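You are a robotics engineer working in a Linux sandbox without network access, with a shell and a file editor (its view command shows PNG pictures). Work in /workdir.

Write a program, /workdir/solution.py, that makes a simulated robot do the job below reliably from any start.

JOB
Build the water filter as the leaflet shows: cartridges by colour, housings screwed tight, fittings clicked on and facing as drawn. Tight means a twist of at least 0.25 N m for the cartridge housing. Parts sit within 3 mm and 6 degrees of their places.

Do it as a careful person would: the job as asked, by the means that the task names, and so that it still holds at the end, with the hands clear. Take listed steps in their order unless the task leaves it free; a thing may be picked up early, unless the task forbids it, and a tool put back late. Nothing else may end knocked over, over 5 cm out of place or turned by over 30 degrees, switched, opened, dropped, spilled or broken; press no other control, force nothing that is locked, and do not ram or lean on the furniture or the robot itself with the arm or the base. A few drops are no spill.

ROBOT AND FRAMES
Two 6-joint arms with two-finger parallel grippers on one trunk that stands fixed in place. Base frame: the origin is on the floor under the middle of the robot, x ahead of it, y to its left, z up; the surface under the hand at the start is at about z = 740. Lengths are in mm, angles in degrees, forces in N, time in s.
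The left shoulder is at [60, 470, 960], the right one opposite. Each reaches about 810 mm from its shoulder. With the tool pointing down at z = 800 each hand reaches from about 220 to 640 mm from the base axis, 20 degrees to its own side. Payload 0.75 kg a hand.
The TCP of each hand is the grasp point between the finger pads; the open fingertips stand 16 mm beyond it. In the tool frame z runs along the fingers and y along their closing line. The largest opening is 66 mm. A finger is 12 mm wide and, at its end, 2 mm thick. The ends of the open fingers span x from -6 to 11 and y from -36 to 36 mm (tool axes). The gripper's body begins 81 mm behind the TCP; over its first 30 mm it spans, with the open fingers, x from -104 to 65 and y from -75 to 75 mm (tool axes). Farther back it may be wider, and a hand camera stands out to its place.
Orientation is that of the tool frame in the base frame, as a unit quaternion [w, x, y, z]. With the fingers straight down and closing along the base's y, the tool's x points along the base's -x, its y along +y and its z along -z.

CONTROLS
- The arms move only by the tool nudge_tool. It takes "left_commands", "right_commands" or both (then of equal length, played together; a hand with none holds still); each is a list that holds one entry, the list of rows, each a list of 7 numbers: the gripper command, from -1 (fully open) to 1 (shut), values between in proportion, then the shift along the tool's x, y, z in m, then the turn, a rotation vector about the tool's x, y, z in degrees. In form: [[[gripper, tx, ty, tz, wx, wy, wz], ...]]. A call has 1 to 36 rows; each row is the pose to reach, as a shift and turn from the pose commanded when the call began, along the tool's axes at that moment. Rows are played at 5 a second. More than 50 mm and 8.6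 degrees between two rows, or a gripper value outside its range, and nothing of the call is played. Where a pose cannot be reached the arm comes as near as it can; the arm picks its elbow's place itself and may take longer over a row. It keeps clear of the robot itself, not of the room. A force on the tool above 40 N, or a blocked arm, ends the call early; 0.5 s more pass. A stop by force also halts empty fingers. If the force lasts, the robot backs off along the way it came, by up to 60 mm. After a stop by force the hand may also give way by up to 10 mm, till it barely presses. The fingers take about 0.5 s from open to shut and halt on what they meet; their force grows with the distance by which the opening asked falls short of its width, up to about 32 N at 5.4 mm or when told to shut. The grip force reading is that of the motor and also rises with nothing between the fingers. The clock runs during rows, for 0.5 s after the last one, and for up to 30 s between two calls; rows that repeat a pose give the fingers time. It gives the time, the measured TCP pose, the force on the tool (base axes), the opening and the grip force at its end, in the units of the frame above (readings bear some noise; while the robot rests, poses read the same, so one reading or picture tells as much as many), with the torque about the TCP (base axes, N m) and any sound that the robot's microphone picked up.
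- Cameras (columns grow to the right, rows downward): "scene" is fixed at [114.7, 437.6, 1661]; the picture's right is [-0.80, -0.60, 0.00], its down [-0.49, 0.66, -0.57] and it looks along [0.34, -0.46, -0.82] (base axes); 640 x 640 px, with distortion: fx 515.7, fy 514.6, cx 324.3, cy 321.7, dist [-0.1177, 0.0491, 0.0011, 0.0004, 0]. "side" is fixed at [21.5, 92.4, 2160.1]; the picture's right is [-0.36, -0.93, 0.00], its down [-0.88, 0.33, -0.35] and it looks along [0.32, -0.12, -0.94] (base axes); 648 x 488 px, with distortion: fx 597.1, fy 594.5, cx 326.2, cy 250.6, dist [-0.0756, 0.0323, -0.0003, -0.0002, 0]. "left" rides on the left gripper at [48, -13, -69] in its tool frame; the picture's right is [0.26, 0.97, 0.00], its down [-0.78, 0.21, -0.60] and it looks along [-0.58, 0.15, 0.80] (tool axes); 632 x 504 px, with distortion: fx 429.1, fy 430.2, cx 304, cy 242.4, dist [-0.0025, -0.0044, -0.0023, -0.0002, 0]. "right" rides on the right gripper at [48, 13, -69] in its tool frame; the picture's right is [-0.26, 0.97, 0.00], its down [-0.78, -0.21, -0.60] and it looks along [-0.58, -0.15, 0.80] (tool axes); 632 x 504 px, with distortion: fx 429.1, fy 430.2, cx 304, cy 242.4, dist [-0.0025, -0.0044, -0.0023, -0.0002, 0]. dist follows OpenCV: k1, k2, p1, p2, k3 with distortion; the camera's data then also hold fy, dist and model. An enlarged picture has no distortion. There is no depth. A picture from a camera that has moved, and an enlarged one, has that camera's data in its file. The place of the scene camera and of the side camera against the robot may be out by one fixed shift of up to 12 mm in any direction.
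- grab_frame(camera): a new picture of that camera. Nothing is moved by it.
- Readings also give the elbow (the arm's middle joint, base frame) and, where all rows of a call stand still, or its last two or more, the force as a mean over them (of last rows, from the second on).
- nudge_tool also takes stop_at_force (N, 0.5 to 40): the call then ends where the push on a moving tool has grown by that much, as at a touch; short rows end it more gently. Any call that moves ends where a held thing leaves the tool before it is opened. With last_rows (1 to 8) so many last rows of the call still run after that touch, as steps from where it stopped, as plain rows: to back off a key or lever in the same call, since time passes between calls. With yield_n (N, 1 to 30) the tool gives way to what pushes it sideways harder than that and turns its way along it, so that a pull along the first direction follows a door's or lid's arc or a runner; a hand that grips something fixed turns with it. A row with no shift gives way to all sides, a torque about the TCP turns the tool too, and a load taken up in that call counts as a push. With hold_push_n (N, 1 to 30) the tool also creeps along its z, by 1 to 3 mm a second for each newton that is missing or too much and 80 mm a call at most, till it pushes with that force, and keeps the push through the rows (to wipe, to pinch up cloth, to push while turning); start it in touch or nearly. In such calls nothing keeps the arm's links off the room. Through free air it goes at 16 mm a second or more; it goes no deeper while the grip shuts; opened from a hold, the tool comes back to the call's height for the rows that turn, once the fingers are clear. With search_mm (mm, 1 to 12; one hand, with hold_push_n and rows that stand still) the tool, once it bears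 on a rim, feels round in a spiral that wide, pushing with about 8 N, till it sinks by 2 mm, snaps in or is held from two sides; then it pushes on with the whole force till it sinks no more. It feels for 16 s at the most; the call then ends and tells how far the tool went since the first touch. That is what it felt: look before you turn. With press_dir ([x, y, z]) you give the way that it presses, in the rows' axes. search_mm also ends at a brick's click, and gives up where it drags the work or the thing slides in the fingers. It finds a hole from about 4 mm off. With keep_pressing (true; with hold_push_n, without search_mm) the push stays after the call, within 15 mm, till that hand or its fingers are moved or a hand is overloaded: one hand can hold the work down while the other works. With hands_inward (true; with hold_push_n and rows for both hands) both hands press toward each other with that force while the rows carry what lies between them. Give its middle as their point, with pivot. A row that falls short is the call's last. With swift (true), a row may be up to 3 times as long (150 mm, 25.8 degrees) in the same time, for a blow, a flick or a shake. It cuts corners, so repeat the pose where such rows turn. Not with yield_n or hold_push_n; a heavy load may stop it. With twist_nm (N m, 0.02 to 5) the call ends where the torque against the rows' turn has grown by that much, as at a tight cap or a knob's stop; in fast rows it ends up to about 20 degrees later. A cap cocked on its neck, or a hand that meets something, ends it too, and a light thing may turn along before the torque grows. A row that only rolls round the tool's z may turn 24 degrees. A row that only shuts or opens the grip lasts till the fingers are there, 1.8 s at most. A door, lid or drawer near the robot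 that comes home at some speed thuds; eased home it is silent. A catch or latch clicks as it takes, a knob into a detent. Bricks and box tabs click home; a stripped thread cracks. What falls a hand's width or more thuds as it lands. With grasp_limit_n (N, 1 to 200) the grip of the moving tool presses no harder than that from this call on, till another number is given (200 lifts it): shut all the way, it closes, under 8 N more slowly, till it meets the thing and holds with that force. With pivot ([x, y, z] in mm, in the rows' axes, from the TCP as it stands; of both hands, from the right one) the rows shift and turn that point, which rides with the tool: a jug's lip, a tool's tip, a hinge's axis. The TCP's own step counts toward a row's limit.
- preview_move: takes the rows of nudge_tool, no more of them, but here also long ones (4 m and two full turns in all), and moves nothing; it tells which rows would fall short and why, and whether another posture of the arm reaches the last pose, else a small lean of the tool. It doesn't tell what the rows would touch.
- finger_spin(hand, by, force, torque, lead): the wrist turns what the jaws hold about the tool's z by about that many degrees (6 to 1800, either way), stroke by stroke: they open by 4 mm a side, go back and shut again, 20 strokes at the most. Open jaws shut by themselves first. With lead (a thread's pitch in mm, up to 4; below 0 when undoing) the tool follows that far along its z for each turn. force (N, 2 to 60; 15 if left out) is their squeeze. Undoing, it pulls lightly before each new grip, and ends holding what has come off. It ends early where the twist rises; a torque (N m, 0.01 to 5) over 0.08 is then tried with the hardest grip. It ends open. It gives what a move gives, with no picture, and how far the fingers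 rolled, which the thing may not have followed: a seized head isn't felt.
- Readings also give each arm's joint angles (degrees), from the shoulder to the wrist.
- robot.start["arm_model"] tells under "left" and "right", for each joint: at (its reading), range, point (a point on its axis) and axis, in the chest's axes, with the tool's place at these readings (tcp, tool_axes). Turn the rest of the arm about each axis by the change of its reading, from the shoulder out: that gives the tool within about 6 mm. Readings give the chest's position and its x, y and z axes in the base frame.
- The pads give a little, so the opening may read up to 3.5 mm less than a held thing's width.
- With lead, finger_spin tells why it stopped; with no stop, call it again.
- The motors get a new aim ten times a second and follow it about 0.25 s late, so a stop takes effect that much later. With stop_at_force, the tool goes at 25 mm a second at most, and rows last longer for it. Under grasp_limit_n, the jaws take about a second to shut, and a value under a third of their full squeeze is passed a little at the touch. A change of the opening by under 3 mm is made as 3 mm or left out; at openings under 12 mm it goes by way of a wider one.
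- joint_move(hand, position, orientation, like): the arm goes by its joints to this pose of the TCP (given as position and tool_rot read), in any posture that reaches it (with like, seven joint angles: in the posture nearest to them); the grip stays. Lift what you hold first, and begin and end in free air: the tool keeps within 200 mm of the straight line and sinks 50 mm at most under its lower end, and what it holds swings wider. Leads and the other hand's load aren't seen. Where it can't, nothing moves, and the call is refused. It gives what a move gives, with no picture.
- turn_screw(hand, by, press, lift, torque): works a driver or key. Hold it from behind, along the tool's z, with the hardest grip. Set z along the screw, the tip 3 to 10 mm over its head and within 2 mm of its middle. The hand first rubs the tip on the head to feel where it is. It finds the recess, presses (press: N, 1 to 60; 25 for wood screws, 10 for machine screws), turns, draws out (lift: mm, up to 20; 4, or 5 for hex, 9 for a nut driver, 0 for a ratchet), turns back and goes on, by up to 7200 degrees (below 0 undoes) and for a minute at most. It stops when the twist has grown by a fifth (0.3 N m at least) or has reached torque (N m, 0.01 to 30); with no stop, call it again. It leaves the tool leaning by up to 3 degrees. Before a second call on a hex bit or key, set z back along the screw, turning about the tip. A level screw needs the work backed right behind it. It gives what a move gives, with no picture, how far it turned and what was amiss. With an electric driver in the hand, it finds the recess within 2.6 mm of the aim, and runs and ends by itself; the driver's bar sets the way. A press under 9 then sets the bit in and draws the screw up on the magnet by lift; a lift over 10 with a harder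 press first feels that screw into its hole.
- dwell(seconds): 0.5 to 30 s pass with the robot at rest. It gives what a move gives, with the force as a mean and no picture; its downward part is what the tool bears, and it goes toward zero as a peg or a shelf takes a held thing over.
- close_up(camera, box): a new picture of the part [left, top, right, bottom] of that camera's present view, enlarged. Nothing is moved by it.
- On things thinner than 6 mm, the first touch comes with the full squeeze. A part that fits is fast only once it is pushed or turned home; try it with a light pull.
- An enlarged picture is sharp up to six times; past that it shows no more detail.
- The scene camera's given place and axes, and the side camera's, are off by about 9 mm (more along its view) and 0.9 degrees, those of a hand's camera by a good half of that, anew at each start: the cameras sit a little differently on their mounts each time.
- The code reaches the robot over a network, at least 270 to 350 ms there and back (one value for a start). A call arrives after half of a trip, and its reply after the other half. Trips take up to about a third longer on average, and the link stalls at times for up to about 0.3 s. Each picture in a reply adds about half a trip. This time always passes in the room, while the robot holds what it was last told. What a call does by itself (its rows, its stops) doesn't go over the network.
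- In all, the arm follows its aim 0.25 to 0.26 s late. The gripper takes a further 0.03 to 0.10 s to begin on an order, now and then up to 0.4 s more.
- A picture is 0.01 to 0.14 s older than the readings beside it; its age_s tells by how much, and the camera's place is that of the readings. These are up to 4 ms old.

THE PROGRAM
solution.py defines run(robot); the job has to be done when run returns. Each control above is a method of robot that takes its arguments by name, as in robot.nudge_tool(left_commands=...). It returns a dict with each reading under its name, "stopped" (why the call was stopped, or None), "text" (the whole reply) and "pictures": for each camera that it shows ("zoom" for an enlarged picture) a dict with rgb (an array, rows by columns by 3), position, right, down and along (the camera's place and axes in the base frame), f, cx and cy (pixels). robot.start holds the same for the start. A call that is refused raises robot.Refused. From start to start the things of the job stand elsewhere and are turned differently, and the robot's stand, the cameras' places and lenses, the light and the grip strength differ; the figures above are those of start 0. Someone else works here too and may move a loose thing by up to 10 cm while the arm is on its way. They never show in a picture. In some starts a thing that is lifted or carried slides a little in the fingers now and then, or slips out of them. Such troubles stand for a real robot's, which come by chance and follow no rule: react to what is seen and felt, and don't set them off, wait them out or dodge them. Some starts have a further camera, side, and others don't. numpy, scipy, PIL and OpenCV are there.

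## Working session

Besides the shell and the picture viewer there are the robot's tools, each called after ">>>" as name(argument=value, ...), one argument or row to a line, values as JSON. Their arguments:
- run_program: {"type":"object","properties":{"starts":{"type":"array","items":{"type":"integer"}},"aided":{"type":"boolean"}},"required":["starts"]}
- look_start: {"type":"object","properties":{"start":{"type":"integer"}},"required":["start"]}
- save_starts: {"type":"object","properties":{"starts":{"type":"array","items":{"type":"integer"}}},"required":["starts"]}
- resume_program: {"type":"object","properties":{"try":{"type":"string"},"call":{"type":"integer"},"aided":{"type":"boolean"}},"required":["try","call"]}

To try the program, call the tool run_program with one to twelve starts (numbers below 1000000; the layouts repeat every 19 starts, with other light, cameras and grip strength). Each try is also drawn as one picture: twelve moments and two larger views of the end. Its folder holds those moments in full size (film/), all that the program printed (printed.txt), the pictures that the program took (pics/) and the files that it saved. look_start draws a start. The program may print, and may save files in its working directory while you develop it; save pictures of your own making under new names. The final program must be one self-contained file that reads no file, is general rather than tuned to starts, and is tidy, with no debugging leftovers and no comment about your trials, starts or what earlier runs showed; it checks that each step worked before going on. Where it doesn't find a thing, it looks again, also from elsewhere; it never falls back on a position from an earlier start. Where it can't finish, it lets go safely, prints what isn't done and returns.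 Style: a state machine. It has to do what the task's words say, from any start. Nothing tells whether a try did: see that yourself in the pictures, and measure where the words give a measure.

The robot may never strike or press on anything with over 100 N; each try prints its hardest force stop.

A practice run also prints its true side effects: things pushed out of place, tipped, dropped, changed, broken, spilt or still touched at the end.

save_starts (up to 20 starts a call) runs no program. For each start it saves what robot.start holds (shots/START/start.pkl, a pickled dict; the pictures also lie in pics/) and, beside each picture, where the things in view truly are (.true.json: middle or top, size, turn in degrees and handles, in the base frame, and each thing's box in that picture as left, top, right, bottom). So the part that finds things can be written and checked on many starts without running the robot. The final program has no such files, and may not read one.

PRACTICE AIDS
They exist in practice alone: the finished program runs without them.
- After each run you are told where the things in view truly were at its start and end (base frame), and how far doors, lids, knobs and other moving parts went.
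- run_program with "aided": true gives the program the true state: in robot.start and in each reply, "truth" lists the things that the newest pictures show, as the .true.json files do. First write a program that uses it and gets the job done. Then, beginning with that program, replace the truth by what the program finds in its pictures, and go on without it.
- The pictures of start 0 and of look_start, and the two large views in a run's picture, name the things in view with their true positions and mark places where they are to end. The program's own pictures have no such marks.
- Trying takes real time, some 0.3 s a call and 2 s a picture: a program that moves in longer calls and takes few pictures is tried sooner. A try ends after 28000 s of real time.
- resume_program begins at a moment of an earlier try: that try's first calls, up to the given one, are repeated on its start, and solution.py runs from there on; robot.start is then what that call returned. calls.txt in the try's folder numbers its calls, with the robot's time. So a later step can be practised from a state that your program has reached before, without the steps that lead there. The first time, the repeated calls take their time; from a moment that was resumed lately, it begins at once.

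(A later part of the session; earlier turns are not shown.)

```bash
cd /workdir && cat src/f_arm.py; cat dev/mont.py dev/lk.py dev/core.py
```

```text
# ---------------------------------------------------------------- the arms

ERROR_SPREAD = np.array([2.0] * 6 + [4.0] * 3 + [0.5] * 3 + [4.0] * 3 + [0.3] * 3)
JOINT_STIFFNESS = np.array([43, 265, 227, 78, 37, 10.4])
RUN_UP = np.array([0.2, 0.6, 0.7, 0.4, 0.5, 0.4])
TOUCH = 10.0


class Mishap(Exception):
    """Something did not go as planned."""


def slack(hand, q):
    """Middle and half width of the band in which each joint rests beside its aim."""
    T, elbow, wrist, axes = chain(hand, q)
    reach = (np.array([elbow, wrist, T[:3, 3]]) - SHOULDER[hand])[:, :2] @ unit((wrist - SHOULDER[hand])[:2])
    shoulder = max(reach @ [1.1e-3, 1.55e-3, 1.0e-3], 0.4)
    forearm = (reach - reach[0]) @ [0, 1.55e-3, 1.0e-3]
    roll, pitch = axes[3:5] @ np.cross(Z, T[:3, 2])
    middle = np.array([0, 0.15 + 0.93 * shoulder, 0.36 * forearm, 0.44 * roll, 0.06 + 0.24 * pitch, 0])
    return middle, np.array([0.15, 0.3 + 0.61 * shoulder, 0.45, 0.12, 0.2, 0.13])


def stride(hand, a, b, pace):
    """How many rows a move of the joints takes, at so many mm to the row."""
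    T = forward(hand, np.linspace(a, b, 9))
    steps = difference(T[:-1], T[1:]) * 8
    return max(norm(steps[:, :3]).max() / pace, norm(steps[:, 3:]).max() / 7.5, abs(b - a).max() / 9)


class Arm:
    """One arm: its readings, the errors of these readings, and moves that allow for its friction."""

    def __init__(self, rig, hand):
        self.rig, self.hand = rig, hand
        self.errors = np.zeros(18)
        self.grip = -1.0
        self.read(rig.robot.start)
        self.aim, self.doubt = self.q, 1.0
        view = View(rig.robot.start["pictures"][hand])
        self.mount, self.wood = inverse(forward(hand, self.q)) @ view.pose, view.wood

    def read(self, reply):
        """Takes the joint angles, sharpened by the finer reading of the pose."""
        w, x, y, z = reply[self.hand + "_tool_rot"]
        T = pose(reply[self.hand + "_position"], Rotation.from_quat([x, y, z, w]).as_matrix())
        q = np.delete(np.array(reply[self.hand + "_joint angles"], float), 2)
        weight = np.array([20, 20, 20, 12, 12, 12.0])
        J = jacobian(self.hand, q) * weight[:, None]
        miss = difference(forward(self.hand, q), T) * weight
        self.q = q + np.linalg.solve(J.T @ J + 900 * np.eye(6), J.T @ miss)
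        self.width = reply[self.hand + "_grip_width"]
        self.force = np.array(reply[self.hand + "_contact_force"])
        self.torque = np.array(reply[self.hand + "_ft_torque"])

    def stand(self, errors):
        return moved(np.eye(4), errors[12:], SHOULDER[self.hand])

    def tool_at(self, q, errors=None):
        errors = self.errors if errors is None else errors
        return self.stand(errors) @ forward(self.hand, q + errors[:6])

    def lens(self, errors=None):
        """The pose of the hand's camera in the tool frame."""
        return moved(self.mount, (self.errors if errors is None else errors)[6:12], self.mount[:3, 3])

    def camera_at(self, q):
        return self.tool_at(q) @ self.lens()

    def joints(self, T):
        """The joint readings at which the tool truly has these poses."""
        return joints_for(self.hand, inverse(self.stand(self.errors)) @ T) - self.errors[:6]

    def nearest(self, T, q):
        """The joint readings for a tool pose; beyond the arm's range, those near q that bring the fingertips there."""
        exact = self.joints(T)
        if ((exact > JOINT_LIMITS[:, 0]) & (exact < JOINT_LIMITS[:, 1])).all():
            return exact
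        return least_squares(lambda q: difference(self.tool_at(q), T, TIP) * [1, 1, 1, 0.4, 0.4, 0.4],
                             np.clip(q, *JOINT_RANGE.T), bounds=JOINT_LIMITS.T, max_nfev=30).x

    @property
    def tool(self):
        return self.tool_at(self.q)

    @property
    def shape(self):
        return hand_shape(self.hand, round(self.width))

    @property
    def screens(self):
        """The hand and the links, as things that may hide others."""
        joints = [SHOULDER[self.hand], *chain(self.hand, self.q)[1:3]]
        links = [Cylinder(pose(a, align(Z, unit(b - a))), 40, -20, norm(b - a) + 20) for a, b in zip(joints, joints[1:])]
        return [(self.shape, self.tool), (Shape(solids=links).finish(), np.eye(4))]

    def look(self):
        """A picture from the hand's camera."""
        view = View(self.rig.call("grab_frame", camera=self.hand)["pictures"][self.hand], self.wood)
        view.arm, view.q, view.pose = self, self.q, self.camera_at(self.q)
        view.screens = [(fingers_shape(round(self.width)), self.tool)]
        return view

    def send(self, aims, **options):
        """Plays joint aims as rows; a stop on the way is a mishap."""
        for first in range(0, len(aims), 36):
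            part = np.array(aims[first:first + 36])
            steps = inverse(forward(self.hand, self.aim)) @ forward(self.hand, part)
            rows = np.c_[np.full(len(part), self.grip), steps[:, :3, 3] / 1000, rot_vector(steps)]
            reply = self.rig.call("nudge_tool", **{self.hand + "_commands": [rows.tolist()]}, **options)
            self.aim = part[-1]
            if reply["stopped"] or "out of reach" in reply["text"]:
                self.aim, self.doubt = self.q - slack(self.hand, self.q)[0], 8.0
                raise Mishap(reply["stopped"] or "the arm fell short")

    def follow(self, path, pace=35.0, push=None, free=True, **options):
        """Goes through joint readings, each aim set past the friction; push is a force on top of that."""
        if not (joint_margin(np.array(path)) > -4).all():
            raise Mishap("a pose is out of reach")
        middle, half = slack(self.hand, self.q)
        side = np.clip((self.aim + middle - self.q) / half, -1, 1)
        aims, last = [self.aim], self.q

        def head_for(q):
            middle, half = slack(self.hand, q)
            aim = q - middle + half * side
            if push is not None:
                aim += push @ jacobian(self.hand, q)[:3] / 1000 / np.radians(np.radians(JOINT_STIFFNESS))
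            count = max(stride(self.hand, aims[-1], aim, 42 if push is None else 14), stride(self.hand, last, q, pace))
            aims.extend(np.linspace(aims[-1], aim, int(count) + 2)[1:])

        for index, q in enumerate(path):
            moving = abs(q - last) > 0.05
            side = np.where(moving, np.sign(q - last), side)
            if index == 0:
                head_for(last)
            head_for(q)
            last = q
        self.doubt += 0.08 + min(abs(last - self.q).max() / 40, 1)
        self.send(aims[1:] + aims[-1:], **options)
        if free and push is None:
            middle, half = slack(self.hand, self.q)
            found = (self.aim + middle - self.q) / half
            self.doubt /= 1 + self.doubt
            self.aim = self.aim + self.doubt * half * (np.where(moving, side, np.clip(found, -1, 1)) - found)

    def line(self, T, step=8.0):
        """Joint readings along the straight way to a tool pose."""
        start, path = self.tool, [self.q]
        way = difference(start, T)
        for share in np.linspace(0, 1, int(max(norm(way[:3]) / step, norm(way[3:]) / 5)) + 2)[1:]:
            path.append(self.nearest(moved(start, way * share, start[:3, 3]), path[-1]))
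        return path[1:]

    def glide(self, T, step=8.0, **options):
        self.follow(self.line(T, step), **options)

    def settle(self, T, point=TIP, within=(0.9, 1.5), way=-Z, tries=4):
        """Brings a point of the tool within (level, height) of a pose. Each try takes the same run-up,
        so that every joint ends on a known side of its friction."""
        goal = self.nearest(T, self.q)
        run_up = self.nearest(shifted(T, -5 * way), goal) - goal
        run_up = np.where(run_up < 0, -1, 1) * np.maximum(abs(run_up), RUN_UP)
        for count in range(tries):
            miss = difference(self.tool, T, point)
            if norm(miss[:2]) < within[0] and abs(miss[2]) < within[1] and norm(miss[3:]) < 0.9:
                return
            self.follow([*self.line(self.tool_at(goal + run_up)), goal])
            if count and self.force[2] > TOUCH:
                break
        if norm(difference(self.tool, T, point)[:3]) > 6:
            raise Mishap("the hand is held up")

    def relax(self):
        """Takes the aim back to where friction alone holds the joints."""
        middle, half = slack(self.hand, self.q)
        aim = self.q - middle + np.clip(self.aim + middle - self.q, -half, half) / 2
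        self.send(np.linspace(self.aim, aim, int(stride(self.hand, self.aim, aim, 42)) + 2)[1:])

    def seek(self):
        """Lets the robot feel round for a hole under the load. Only a stop tells where that leaves the aim,
        so a seek in vain is followed by a light touch."""
        down = -forward(self.hand, self.aim)[2, :3]
        with suppress(Mishap):
            self.send([self.aim] * 6, hold_push_n=6, search_mm=4, press_dir=down.tolist())
            self.send([joints_for(self.hand, shifted(forward(self.hand, self.aim), -Z * depth)) for depth in (3, 6, 9)],
                      stop_at_force=0.5)
            self.aim, self.doubt = self.q, 8.0

    def jaws(self, width, limit=200.0, rows=3):
        self.grip = float(np.clip(1 - 2 * width / OPEN, -1, 1))
        self.send([self.aim] * rows, grasp_limit_n=limit)


class Rig:
    """The robot, with both arms kept up to date by every reply."""

    def __init__(self, robot):
        self.robot, self.clicked = robot, False
        self.arms = {hand: Arm(self, hand) for hand in HANDS}
        self.scene = View(robot.start["pictures"]["scene"])

    def call(self, control, **arguments):
        try:
            reply = getattr(self.robot, control)(**arguments)
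        except self.robot.Refused as refusal:
            raise Mishap(f"a call was refused: {refusal}") from refusal
        self.clicked |= bool(re.search("heard.*(snap|click)", reply["text"]))
        for arm in self.arms.values():
            if arm.hand + "_position" in reply:
                arm.read(reply)
        return reply

    def overlook(self, point, radius):
        """An enlarged picture from the scene camera of what lies round a point."""
        scene = self.scene
        half = scene.size * np.clip(radius * scene.scale(point) / scene.size.min(), 1 / 12, 0.45)
        middle = np.clip(scene.pixels(point), half, scene.size - half)
        box = np.r_[middle - half, middle + half].round().astype(int).tolist()
        view = View(self.call("close_up", camera="scene", box=box)["pictures"]["zoom"], scene.wood)
        view.pose, view.far = scene.pose, True
        view.screens = [screen for arm in self.arms.values() for screen in arm.screens]
        return view
import sys, cv2, numpy as np, pickle
def mont(ims, out, cols=3, w=None):
    if w: ims=[cv2.resize(i,(w,int(i.shape[0]*w/i.shape[1])),interpolation=cv2.INTER_AREA) for i in ims]
    H=max(i.shape[0] for i in ims); W=max(i.shape[1] for i in ims)
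    rows=(len(ims)+cols-1)//cols
    M=np.zeros((rows*H,cols*W,3),np.uint8)
    for k,i in enumerate(ims):
        if i.ndim==2: i=np.dstack([i]*3)
        M[k//cols*H:k//cols*H+i.shape[0],k%cols*W:k%cols*W+i.shape[1]]=i
    cv2.imwrite(out,M[...,::-1])
if __name__=='__main__':
    out,cols,w=sys.argv[1],int(sys.argv[2]),int(sys.argv[3])
    ims=[]
    for f in sys.argv[4:]:
        i=np.ascontiguousarray(cv2.imread(f)[...,::-1]); cv2.putText(i,f.split('/')[-1][:-4],(4,20),0,0.7,(255,0,255),2); ims.append(i)
    mont(ims,out,cols,w)
from core import *
def looks(run):
    out={}
    for L in pickle.load(open(glob.glob(f'/workdir/runs/{run}*/looks.pkl')[0],'rb')):
        T=L['pose']; v=View(dict(rgb=cv2.imdecode(L['jpg'],1)[...,::-1],f=L['focal'][0],fy=L['focal'][1],cx=L['middle'][0],cy=L['middle'][1],dist=L['lens'],position=T[:3,3],right=T[:3,0],down=T[:3,1],along=T[:3,2]),L.get('wood'))
        v.screens=[(hand_shape(L['hand'],round(L['width'])) if L.get('far') else fingers_shape(round(L['width'])),L['tool'])]; v.L=L; out[L['n']]=v
    return out
def ckpt(run,n):
    d=pickle.load(open(glob.glob(f'/workdir/runs/{run}*/c{n:04d}.pkl')[0],'rb')); arms={}
    for a in d['arms']:
        arm=arms[a['hand']]=Arm.__new__(Arm); arm.__dict__=dict(a)
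    W=World(); W.inland=d['inland']; seats=leaflet(d['base0'])
    for t,(P,tr,k) in zip(W.things,d['things']):
        t.pose,t.travel=P,tr
        if k is not None: t.seat=min((s for s in seats if s.kind==k[0]),key=lambda s:norm(s.local[:3,3]-k[1][:3,3])); t.seat.thing=t
    return arms,W,seats
def touching(run,c,n):
    arms,W,_=ckpt(run,c)
    for h,k,t,a0,aims,q0,q,ok,F,M in pickle.load(open(glob.glob(f'/workdir/runs/{run}*/fr.pkl')[0],'rb')):
        if k==n:
            T=arms[h].tool_at(q); P=np.vstack([s.surface(4.) for s in hand_shape(h,60).solids]); Q=apply(T,P); print('tcp',T[:3,3],'z',T[:3,2],'x',T[:3,0])
            print('table',(Q[:,2].min()-TABLE).round(1),P[Q[:,2].argmin()])
            for th in W.known():
                d=th.shape.distance(apply(inverse(th.pose),Q))
                if d.min()<25: print(th.kind,d.min().round(1),'tool pt',P[d.argmin()].round(),'world',Q[d.argmin()].round())
            return T,W
def finds(run,n=None):
    f=sorted(glob.glob(f'/workdir/runs/{run}*/find*.pkl'))[0] if n is None else glob.glob(f'/workdir/runs/{run}*/find{n:04d}.pkl')[0]
    d=pickle.load(open(f,'rb')); views=[]
    for L in d['views']:
        L.setdefault('wood',wood_tint(cv2.imread(f"{os.path.dirname(f)}/pics/000_{L['hand']}.png")[...,::-1]))
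        T=L['pose']; v=View(dict(rgb=cv2.imdecode(L['jpg'],1)[...,::-1],f=L['focal'][0],fy=L['focal'][1],cx=L['middle'][0],cy=L['middle'][1],dist=L['lens'],position=T[:3,3],right=T[:3,0],down=T[:3,1],along=T[:3,2]),L.get('wood'))
        v.screens=[(fingers_shape(w),P) for w,P in L['screens']]; views.append(v)
    W=World(); W.inland=d['inland']
    for t,(k,P) in zip(W.things,d['things']): t.pose=P
    return views,W,d['args']
def unpack(L):
    T=L['pose']; v=View(dict(rgb=cv2.imdecode(L['jpg'],1)[...,::-1],f=L['focal'][0],fy=L['focal'][1],cx=L['middle'][0],cy=L['middle'][1],dist=L['lens'],position=T[:3,3],right=T[:3,0],down=T[:3,1],along=T[:3,2]),L.get('wood'))
    v.screens=[(fingers_shape(w),P) for w,P in L['screens']]; return v
import sys,glob,pickle,time,os
sys.path.insert(0,'/workdir/dev')
for _f in sorted(glob.glob('/workdir/src/*.py')): exec(compile(open(_f).read(),_f,'exec'))
from mont import mont
np.set_printoptions(precision=2,suppress=True,linewidth=200)
def draw(v,items,im=None,others=(),col=(255,0,255),r=1):
    im=v.rgb.copy() if im is None else im
    for sh,T in items:
        for u in Outline(v,sh,T,others).pixels: cv2.circle(im,(int(u[0]*16),int(u[1]*16)),int(16*r),col,-1,cv2.LINE_AA,4)
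    return im
def readpose(r,h):
    w,x,y,z=r[h+'_tool_rot']; return pose(r[h+'_position'],Rotation.from_quat([x,y,z,w]).as_matrix())
def readq(r,h):
    q=np.delete(np.array(r[h+'_joint angles'],float),2); W=np.array([20,20,20,12,12,12.])
    J=jacobian(h,q)*W[:,None]; e=difference(forward(h,q),readpose(r,h))*W
    return q+np.linalg.solve(J.T@J+np.eye(6)*30**2,J.T@e)
```

```bash
cd /workdir && R=runs/046_start42; python3 dev/mont.py v/a.png 3 560 $R/p0086look_seal.jpg $R/p0096chk_seal.jpg $R/p0107chk_seal.jpg $R/p0137chk_seal.jpg $R/p0166obs_seal.jpg $R/p0174look_seal.jpg $R/p0192chk_seal.jpg $R/p0254chk_seal.jpg $R/p0307chk_seal.jpg; grep -h "poised\|check seal\|pressed" runs/04[346]*/log.txt | sed 's/  */ /g;s/\[ /[/g' | cut -d' ' -f4- | cut -c1-110 | head -150
```

```text
poised [1. -0.3 -2.4 0.1 -0.2 0.1] 5 [2.5 1. 2.5]
check seal False q1.00 s0.51 [-0.1 -0.3 9. 16.5 4.5 0.6]
pressed F10 right lean 30 line 178 [0.8 -2.8 8.8] [0. 0.1 10. ]
check seal True q1.00 s0.43 [-0.6 -0.1 -0.3 0.1 -0. -0. ]
poised [0.8 0.8 -2.4 0.4 -0.2 -0.1] 7 [0.3 0.1 2.2]
check seal True q1.00 s0.41 [0.6 -0.2 -0.9 0.5 0.3 0. ]
poised [0.6 0.5 -1.4 0.3 -0.2 0. ] 7 [2.4 1.7 2.5]
check seal True q1.00 s0.37 [-0. -0.3 -0.5 0.2 0.4 -0. ]
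poised [0.2 1.4 -0.9 0.1 0.1 -0.1] 5 [-8.6 9.7 3. ]
check seal False q1.00 s0.33 [-0.1 0. 8.8 8.4 -9.4 -149.7]
pressed F10 right lean 30 line 4 [-2.4 0.3 7.8] [2.6 1. 11.3]
check seal True q0.99 s0.52 [-0.2 -0.2 0.3 -0.1 0. 0. ]
poised [0.8 -0.8 -2.5 -0.3 0.4 -0.1] 4 [2.9 1.5 2.3]
check seal False q1.00 s0.50 [-0.4 0.1 8.4 9.6 7.8 -1.6]
pressed F10 right lean 10 line 7 [0.6 0.9 4.5] [-0.1 0.6 14. ]
check seal True q1.00 s0.37 [-0.1 0. 0.3 -0.2 0.3 0. ]
poised [-0.3 0.4 -3. 0.2 0.1 0.2] 5 [1.6 0.6 5. ]
check seal False q1.00 s0.35 [0.2 -0.2 8. -11.8 7. 139.8]
pressed F10 right lean 0 line 6 [-3.2 -1.3 4.4] [8.8 3.3 15.3]
check seal True q1.00 s0.38 [-0.4 -0.3 0.3 0.1 -0.1 0. ]
poised [0.1 0.1 -0.3 0.1 -0. 0.1] 6 [2.2 -2.7 2.3]
check seal True q1.00 s0.33 [0.2 -0.1 0.2 -0. -0. -0. ]
poised [0.5 -0. 1.2 -0.1 0.2 0.1] 6 [0.7 -0.2 1.5]
check seal False q1.00 s0.43 [0.1 -0.2 8.8 -16.6 15.6 -158.5]
pressed F10 right lean 10 line 177 [0.4 0.9 5.9] [2.3 2.4 17.1]
check seal True q1.00 s0.48 [0.1 0.1 -0.4 0. -0.1 -0. ]
poised [-0.6 0.4 3.3 0.1 0. -0.2] 9 [3.1 -1.6 2.1]
check seal True q1.00 s0.40 [0.4 -0.3 0. 0.3 0.3 -0. ]
poised [1. 0.6 2.1 -0.3 0.2 0.1] 6 [1.8 -1.4 1.7]
check seal False q1.00 s0.43 [0.1 0. 8.3 -11.6 9.4 0.2]
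pressed F10 left lean 29 line 175 [1.7 1.2 6.8] [8.3 -8.3 14.4]
check seal True q0.98 s0.40 [-0.4 -0.5 -0.1 0.3 0.6 0. ]
poised [-0.4 0.3 -0.5 0.3 0.2 0.1] 4 [2.2 -1.4 2.3]
check seal False q1.00 s0.50 [0.4 -0. 7.9 -4.4 -12. -0.6]
pressed F10 left lean 20 line 175 [-1.8 1. 4.9] [3. -0.2 16.5]
check seal True q1.00 s0.35 [0.3 -0.6 0.1 -0. 0. -0. ]
poised [0.3 0.8 2.2 -0. -0.2 0.3] 12 [0.3 -0.5 1.3]
check seal False q0.97 s0.47 [0.7 -0.2 7.4 -10. 16.3 1.3]
pressed F10 right lean 21 line 178 [2.3 -0.3 7.5] [5.8 3.5 20.1]
check seal True q1.00 s0.41 [-0.4 -0.4 0.2 0.1 0.2 0. ]
poised [0.7 0.3 -0.4 -0. 0.2 -0. ] 9 [-2. 0.5 1.1]
check seal True q1.00 s0.30 [0.4 -0. 0.2 0. -0. -0. ]
poised [1.1 0.1 0.7 -0.1 -0.1 0.1] 10 [-7.5 8.9 3.3]
check seal True q1.00 s0.34 [-0.1 -0.5 -0.1 -0.1 0.2 -0. ]
poised [0.9 0. -0.6 0.4 0.2 0.3] 8 [0.3 0.6 1.5]
check seal True q1.00 s0.31 [0.1 0.5 0. -0.2 0.2 0. ]
poised [0.1 -0.7 1.4 -0.2 -0.1 -0.1] 7 [0.4 -0.6 1.6]
check seal True q1.00 s0.32 [0.2 -0.1 0.1 0. -0. -0. ]
poised [-0.4 0.8 -0.4 0.1 0.2 -0.1] 6 [-8.2 9. 2.8]
check seal False q1.00 s0.35 [0.2 -0.2 8.5 -5.2 -4.8 0.7]
pressed F10 right lean 20 line 178 [-1.4 3. 9.8] [3.2 1.6 13.3]
check seal True q1.00 s0.40 [0.1 0.1 0.2 -0.3 0.4 0. ]
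poised [-0.1 -0.4 0.6 -0. -0. -0. ] 5 [1.4 -0.3 2.2]
check seal False q1.00 s0.53 [-0.4 -0.4 8.3 13.7 -12.2 -1.6]
pressed F10 left lean 20 line 4 [-1.4 -3.8 8.9] [5. -4.3 14.8]
check seal True q1.00 s0.44 [0.2 0.6 0.1 0.2 0.4 0. ]
poised [1.1 -0.1 4.1 -0.1 0. 0.2] 4 [2. -1.3 2.5]
check seal False q1.00 s0.48 [0.2 -0.2 8.3 -9.7 13.2 -1.8]
pressed F10 left lean 40 line 6 [2.4 0.7 8. ] [0. -0.2 12.1]
check seal True q1.00 s0.50 [-0.6 -0.4 -0.2 0.2 0.3 -0. ]
poised [1. -0.8 2.5 -0.2 -0.1 0.1] 4 [0.9 -0.3 3. ]
check seal False q1.00 s0.51 [0. -0. 8.2 14.3 -0.5 -1.9]
pressed F10 left lean 30 line 179 [1. -3.3 6.3] [1.4 -0.5 13.6]
check seal True q1.00 s0.40 [0.5 0.5 0. 0.1 0. -0. ]
poised [1.6 -1.1 1.2 0. -0.3 0.2] 4 [1.2 -0.6 2.1]
check seal True q1.00 s0.48 [0.2 -0.2 -0.5 -0.7 0.2 0. ]
poised [0.1 0.2 0.3 -0.1 0.2 0. ] 5 [-3. 2.8 5.9]
check seal True q1.00 s0.24 [0.3 0.5 0.2 0. -0. -0. ]
poised [-0.3 0.7 1.6 -0.3 0.2 0.2] 7 [-6.8 9.4 2.6]
check seal False q1.00 s0.41 [0. -0.6 7.5 -12.6 6.6 0.6]
pressed F10 right lean 0 line 1 [1.3 2.3 5.9] [6.9 5.6 17. ]
check seal True q1.00 s0.37 [-0.5 0.3 0.4 -0. -0. 0. ]
poised [0.7 0.7 -2.2 0. 0.1 0.1] 8 [1.7 1.3 1.2]
check seal True q1.00 s0.29 [0. 0.5 0.1 -0. -0. -0. ]
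poised [-0.1 0. 0.3 -0.2 -0. -0.2] 10 [-6.1 5.9 2.5]
check seal False q0.92 s0.58 [-2.4 0.4 11.1 -2.7 -23.5 1.9]
pressed F10 right lean 10 line 174 [-1.5 -1.1 7.6] [3.7 2. 15.5]
check seal False q0.95 s0.84 [-3.4 -0.6 11. 2.2 -22.7 -1.8]
pressed F14 right lean 10 line 176 [-1.5 1.2 7.1] [6.6 4.4 21.3]
check seal False q0.97 s0.80 [-4.5 -1. 11.6 4.1 -23.4 -1.4]
pressed F18 right lean 10 line 6 [-0.8 -1.7 7.4] [3.6 1.7 24.6]
check seal False q0.95 s0.67 [-3.9 -1.8 11.2 8.5 -22.7 -0.5]
pressed F22 right lean 10 line 6 [-1.2 -0.5 5.5] [9. 4.6 30. ]
check seal False q0.94 s0.76 [-3.7 -1.7 11. 8.8 -22.5 -0.7]
check seal False q0.20 s0.44 [2.1 0.6 0.5 -0.1 -0.4 -0. ]
check seal False q0.34 s0.10 [2.5 4.3 6.5 -1.2 -11.2 0.8]
check seal False q0.00 s0.00 [0. 0. 0. 0. 0. 0.]
check seal False q0.39 s0.04 [3.1 6. 1.1 8. 11.8 0.3]
check seal False q0.39 s0.08 [2.6 5.5 6.3 4.2 -16.5 0.6]
check seal False q0.24 s0.05 [-0.4 -0.2 -3. 0.1 -0.4 0. ]
check seal False q0.40 s0.09 [3.6 5. 6.8 18.9 -3. -0.4]
check seal False q0.27 s0.06 [-0.3 -0.3 -2.9 0.2 -0.2 0. ]
poised [-1. -1.6 -0.2 0.1 0. -0.1] 11 [1.4 -1.7 2.8]
check seal False q0.98 s0.35 [-0.3 -0.9 9.8 18. -9.4 -1.2]
pressed F10 left lean 30 line 2 [0.6 -0.3 9.8] [-0.3 1.9 12.2]
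check seal False q1.00 s0.67 [-0.8 -0.3 9.8 15.9 -11.8 0.4]
pressed F14 left lean 30 line 6 [-1.5 0.7 9.2] [2. -3.6 14.9]
check seal True q1.00 s0.39 [0.4 0.5 -0.2 0.1 0.7 0. ]
poised [-1.3 -0.2 1.4 -0.3 0.1 -0.3] 11 [-4.9 4.4 2.5]
check seal False q0.94 s0.54 [-2.2 -0.7 11. 7.1 -21.3 2.6]
pressed F10 right lean 10 line 175 [-0.1 -0.8 6.6] [2. 2.4 14.3]
check seal False q0.98 s0.82 [-2.8 -2.5 11.6 12.1 -20.2 3.7]
pressed F14 right lean 10 line 3 [-1.9 -1.5 5.9] [-1.6 -0.3 15.1]
check seal False q0.99 s0.63 [-3.6 -3.3 11.1 13.5 -19.8 3.9]
pressed F18 right lean 10 line 8 [0.1 0.8 2.6] [-0.2 -0.1 20.4]
check seal False q0.37 s0.65 [-3.6 -2. 5.9 10.7 10.8 0. ]
check seal False q0.92 s0.93 [-9.9 -4.8 11.6 9.4 -21.4 3. ]
pressed F22 right lean 10 line 5 [0.4 -1.9 1. ] [5.3 3.7 25.6]
check seal False q1.00 s0.99 [-7.9 -7.9 11.8 15.8 -17.9 4.5]
poised [0. -0.6 0.6 -0.2 0.1 -0.1] 6 [0.9 0.6 1.8]
check seal True q1.00 s0.28 [-0.1 -0.4 0.3 -0. 0.4 0. ]
poised [-0.7 -0. -3.7 0. -0. 0. ] 10 [1.4 1.6 11.1]
check seal True q1.00 s0.44 [0.5 0.3 -0.2 -0.3 0.1 -0. ]
poised [0.4 -0.4 -2.4 -0.3 0. 0.2] 7 [-3. 3.7 2. ]
check seal True q0.98 s0.32 [-0.5 0.4 -0.1 0.1 0.1 0. ]
poised [0.6 0.3 -2.3 -0.1 -0.2 0.1] 9 [0.9 0.5 0.8]
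check seal True q1.00 s0.18 [0.3 -0.1 0.2 0. 0. -0. ]
poised [-0.5 1.2 -0.9 0.1 0.2 -0.2] 8 [2.7 1.3 2.7]
check seal False q1.00 s0.28 [-0.2 0.6 8.7 -9.4 -15.7 -1.2]
pressed F10 right lean 0 line 178 [-1.1 3.3 12.6] [1. 0.5 16.8]
check seal True q1.00 s0.31 [-0.1 -0.6 0.2 -0. 0. -0. ]
poised [-1.3 0.1 2.4 0.1 -0.1 -0.1] 7 [1.8 -2.2 1.9]
check seal False q0.91 s0.29 [0.7 -0.5 3.4 -0.2 -0.2 -0. ]
pressed F10 right lean 20 line 176 [2. 3.1 11. ] [5.9 8.1 13.6]
check seal False q1.00 s0.47 [0.1 -0.2 6.1 6.9 -7. 0.8]
pressed F14 left lean 30 line 15 [0.6 -1.9 9.1] [3.2 -3.2 15.6]
check seal True q1.00 s0.42 [0.2 0. 0.1 0. 0.6 0. ]
poised [0.1 1. 1.1 -0.1 0.1 0.1] 5 [1.7 -3.5 7.1]
check seal True q1.00 s0.32 [0.2 -0.8 0.2 0. -0.1 -0. ]
poised [0.6 0.7 -3.1 -0. 0.1 0.3] 6 [2.5 1.7 6.4]
check seal True q0.99 s0.36 [-0.1 0.3 -0.2 -0.1 0.3 0. ]
```

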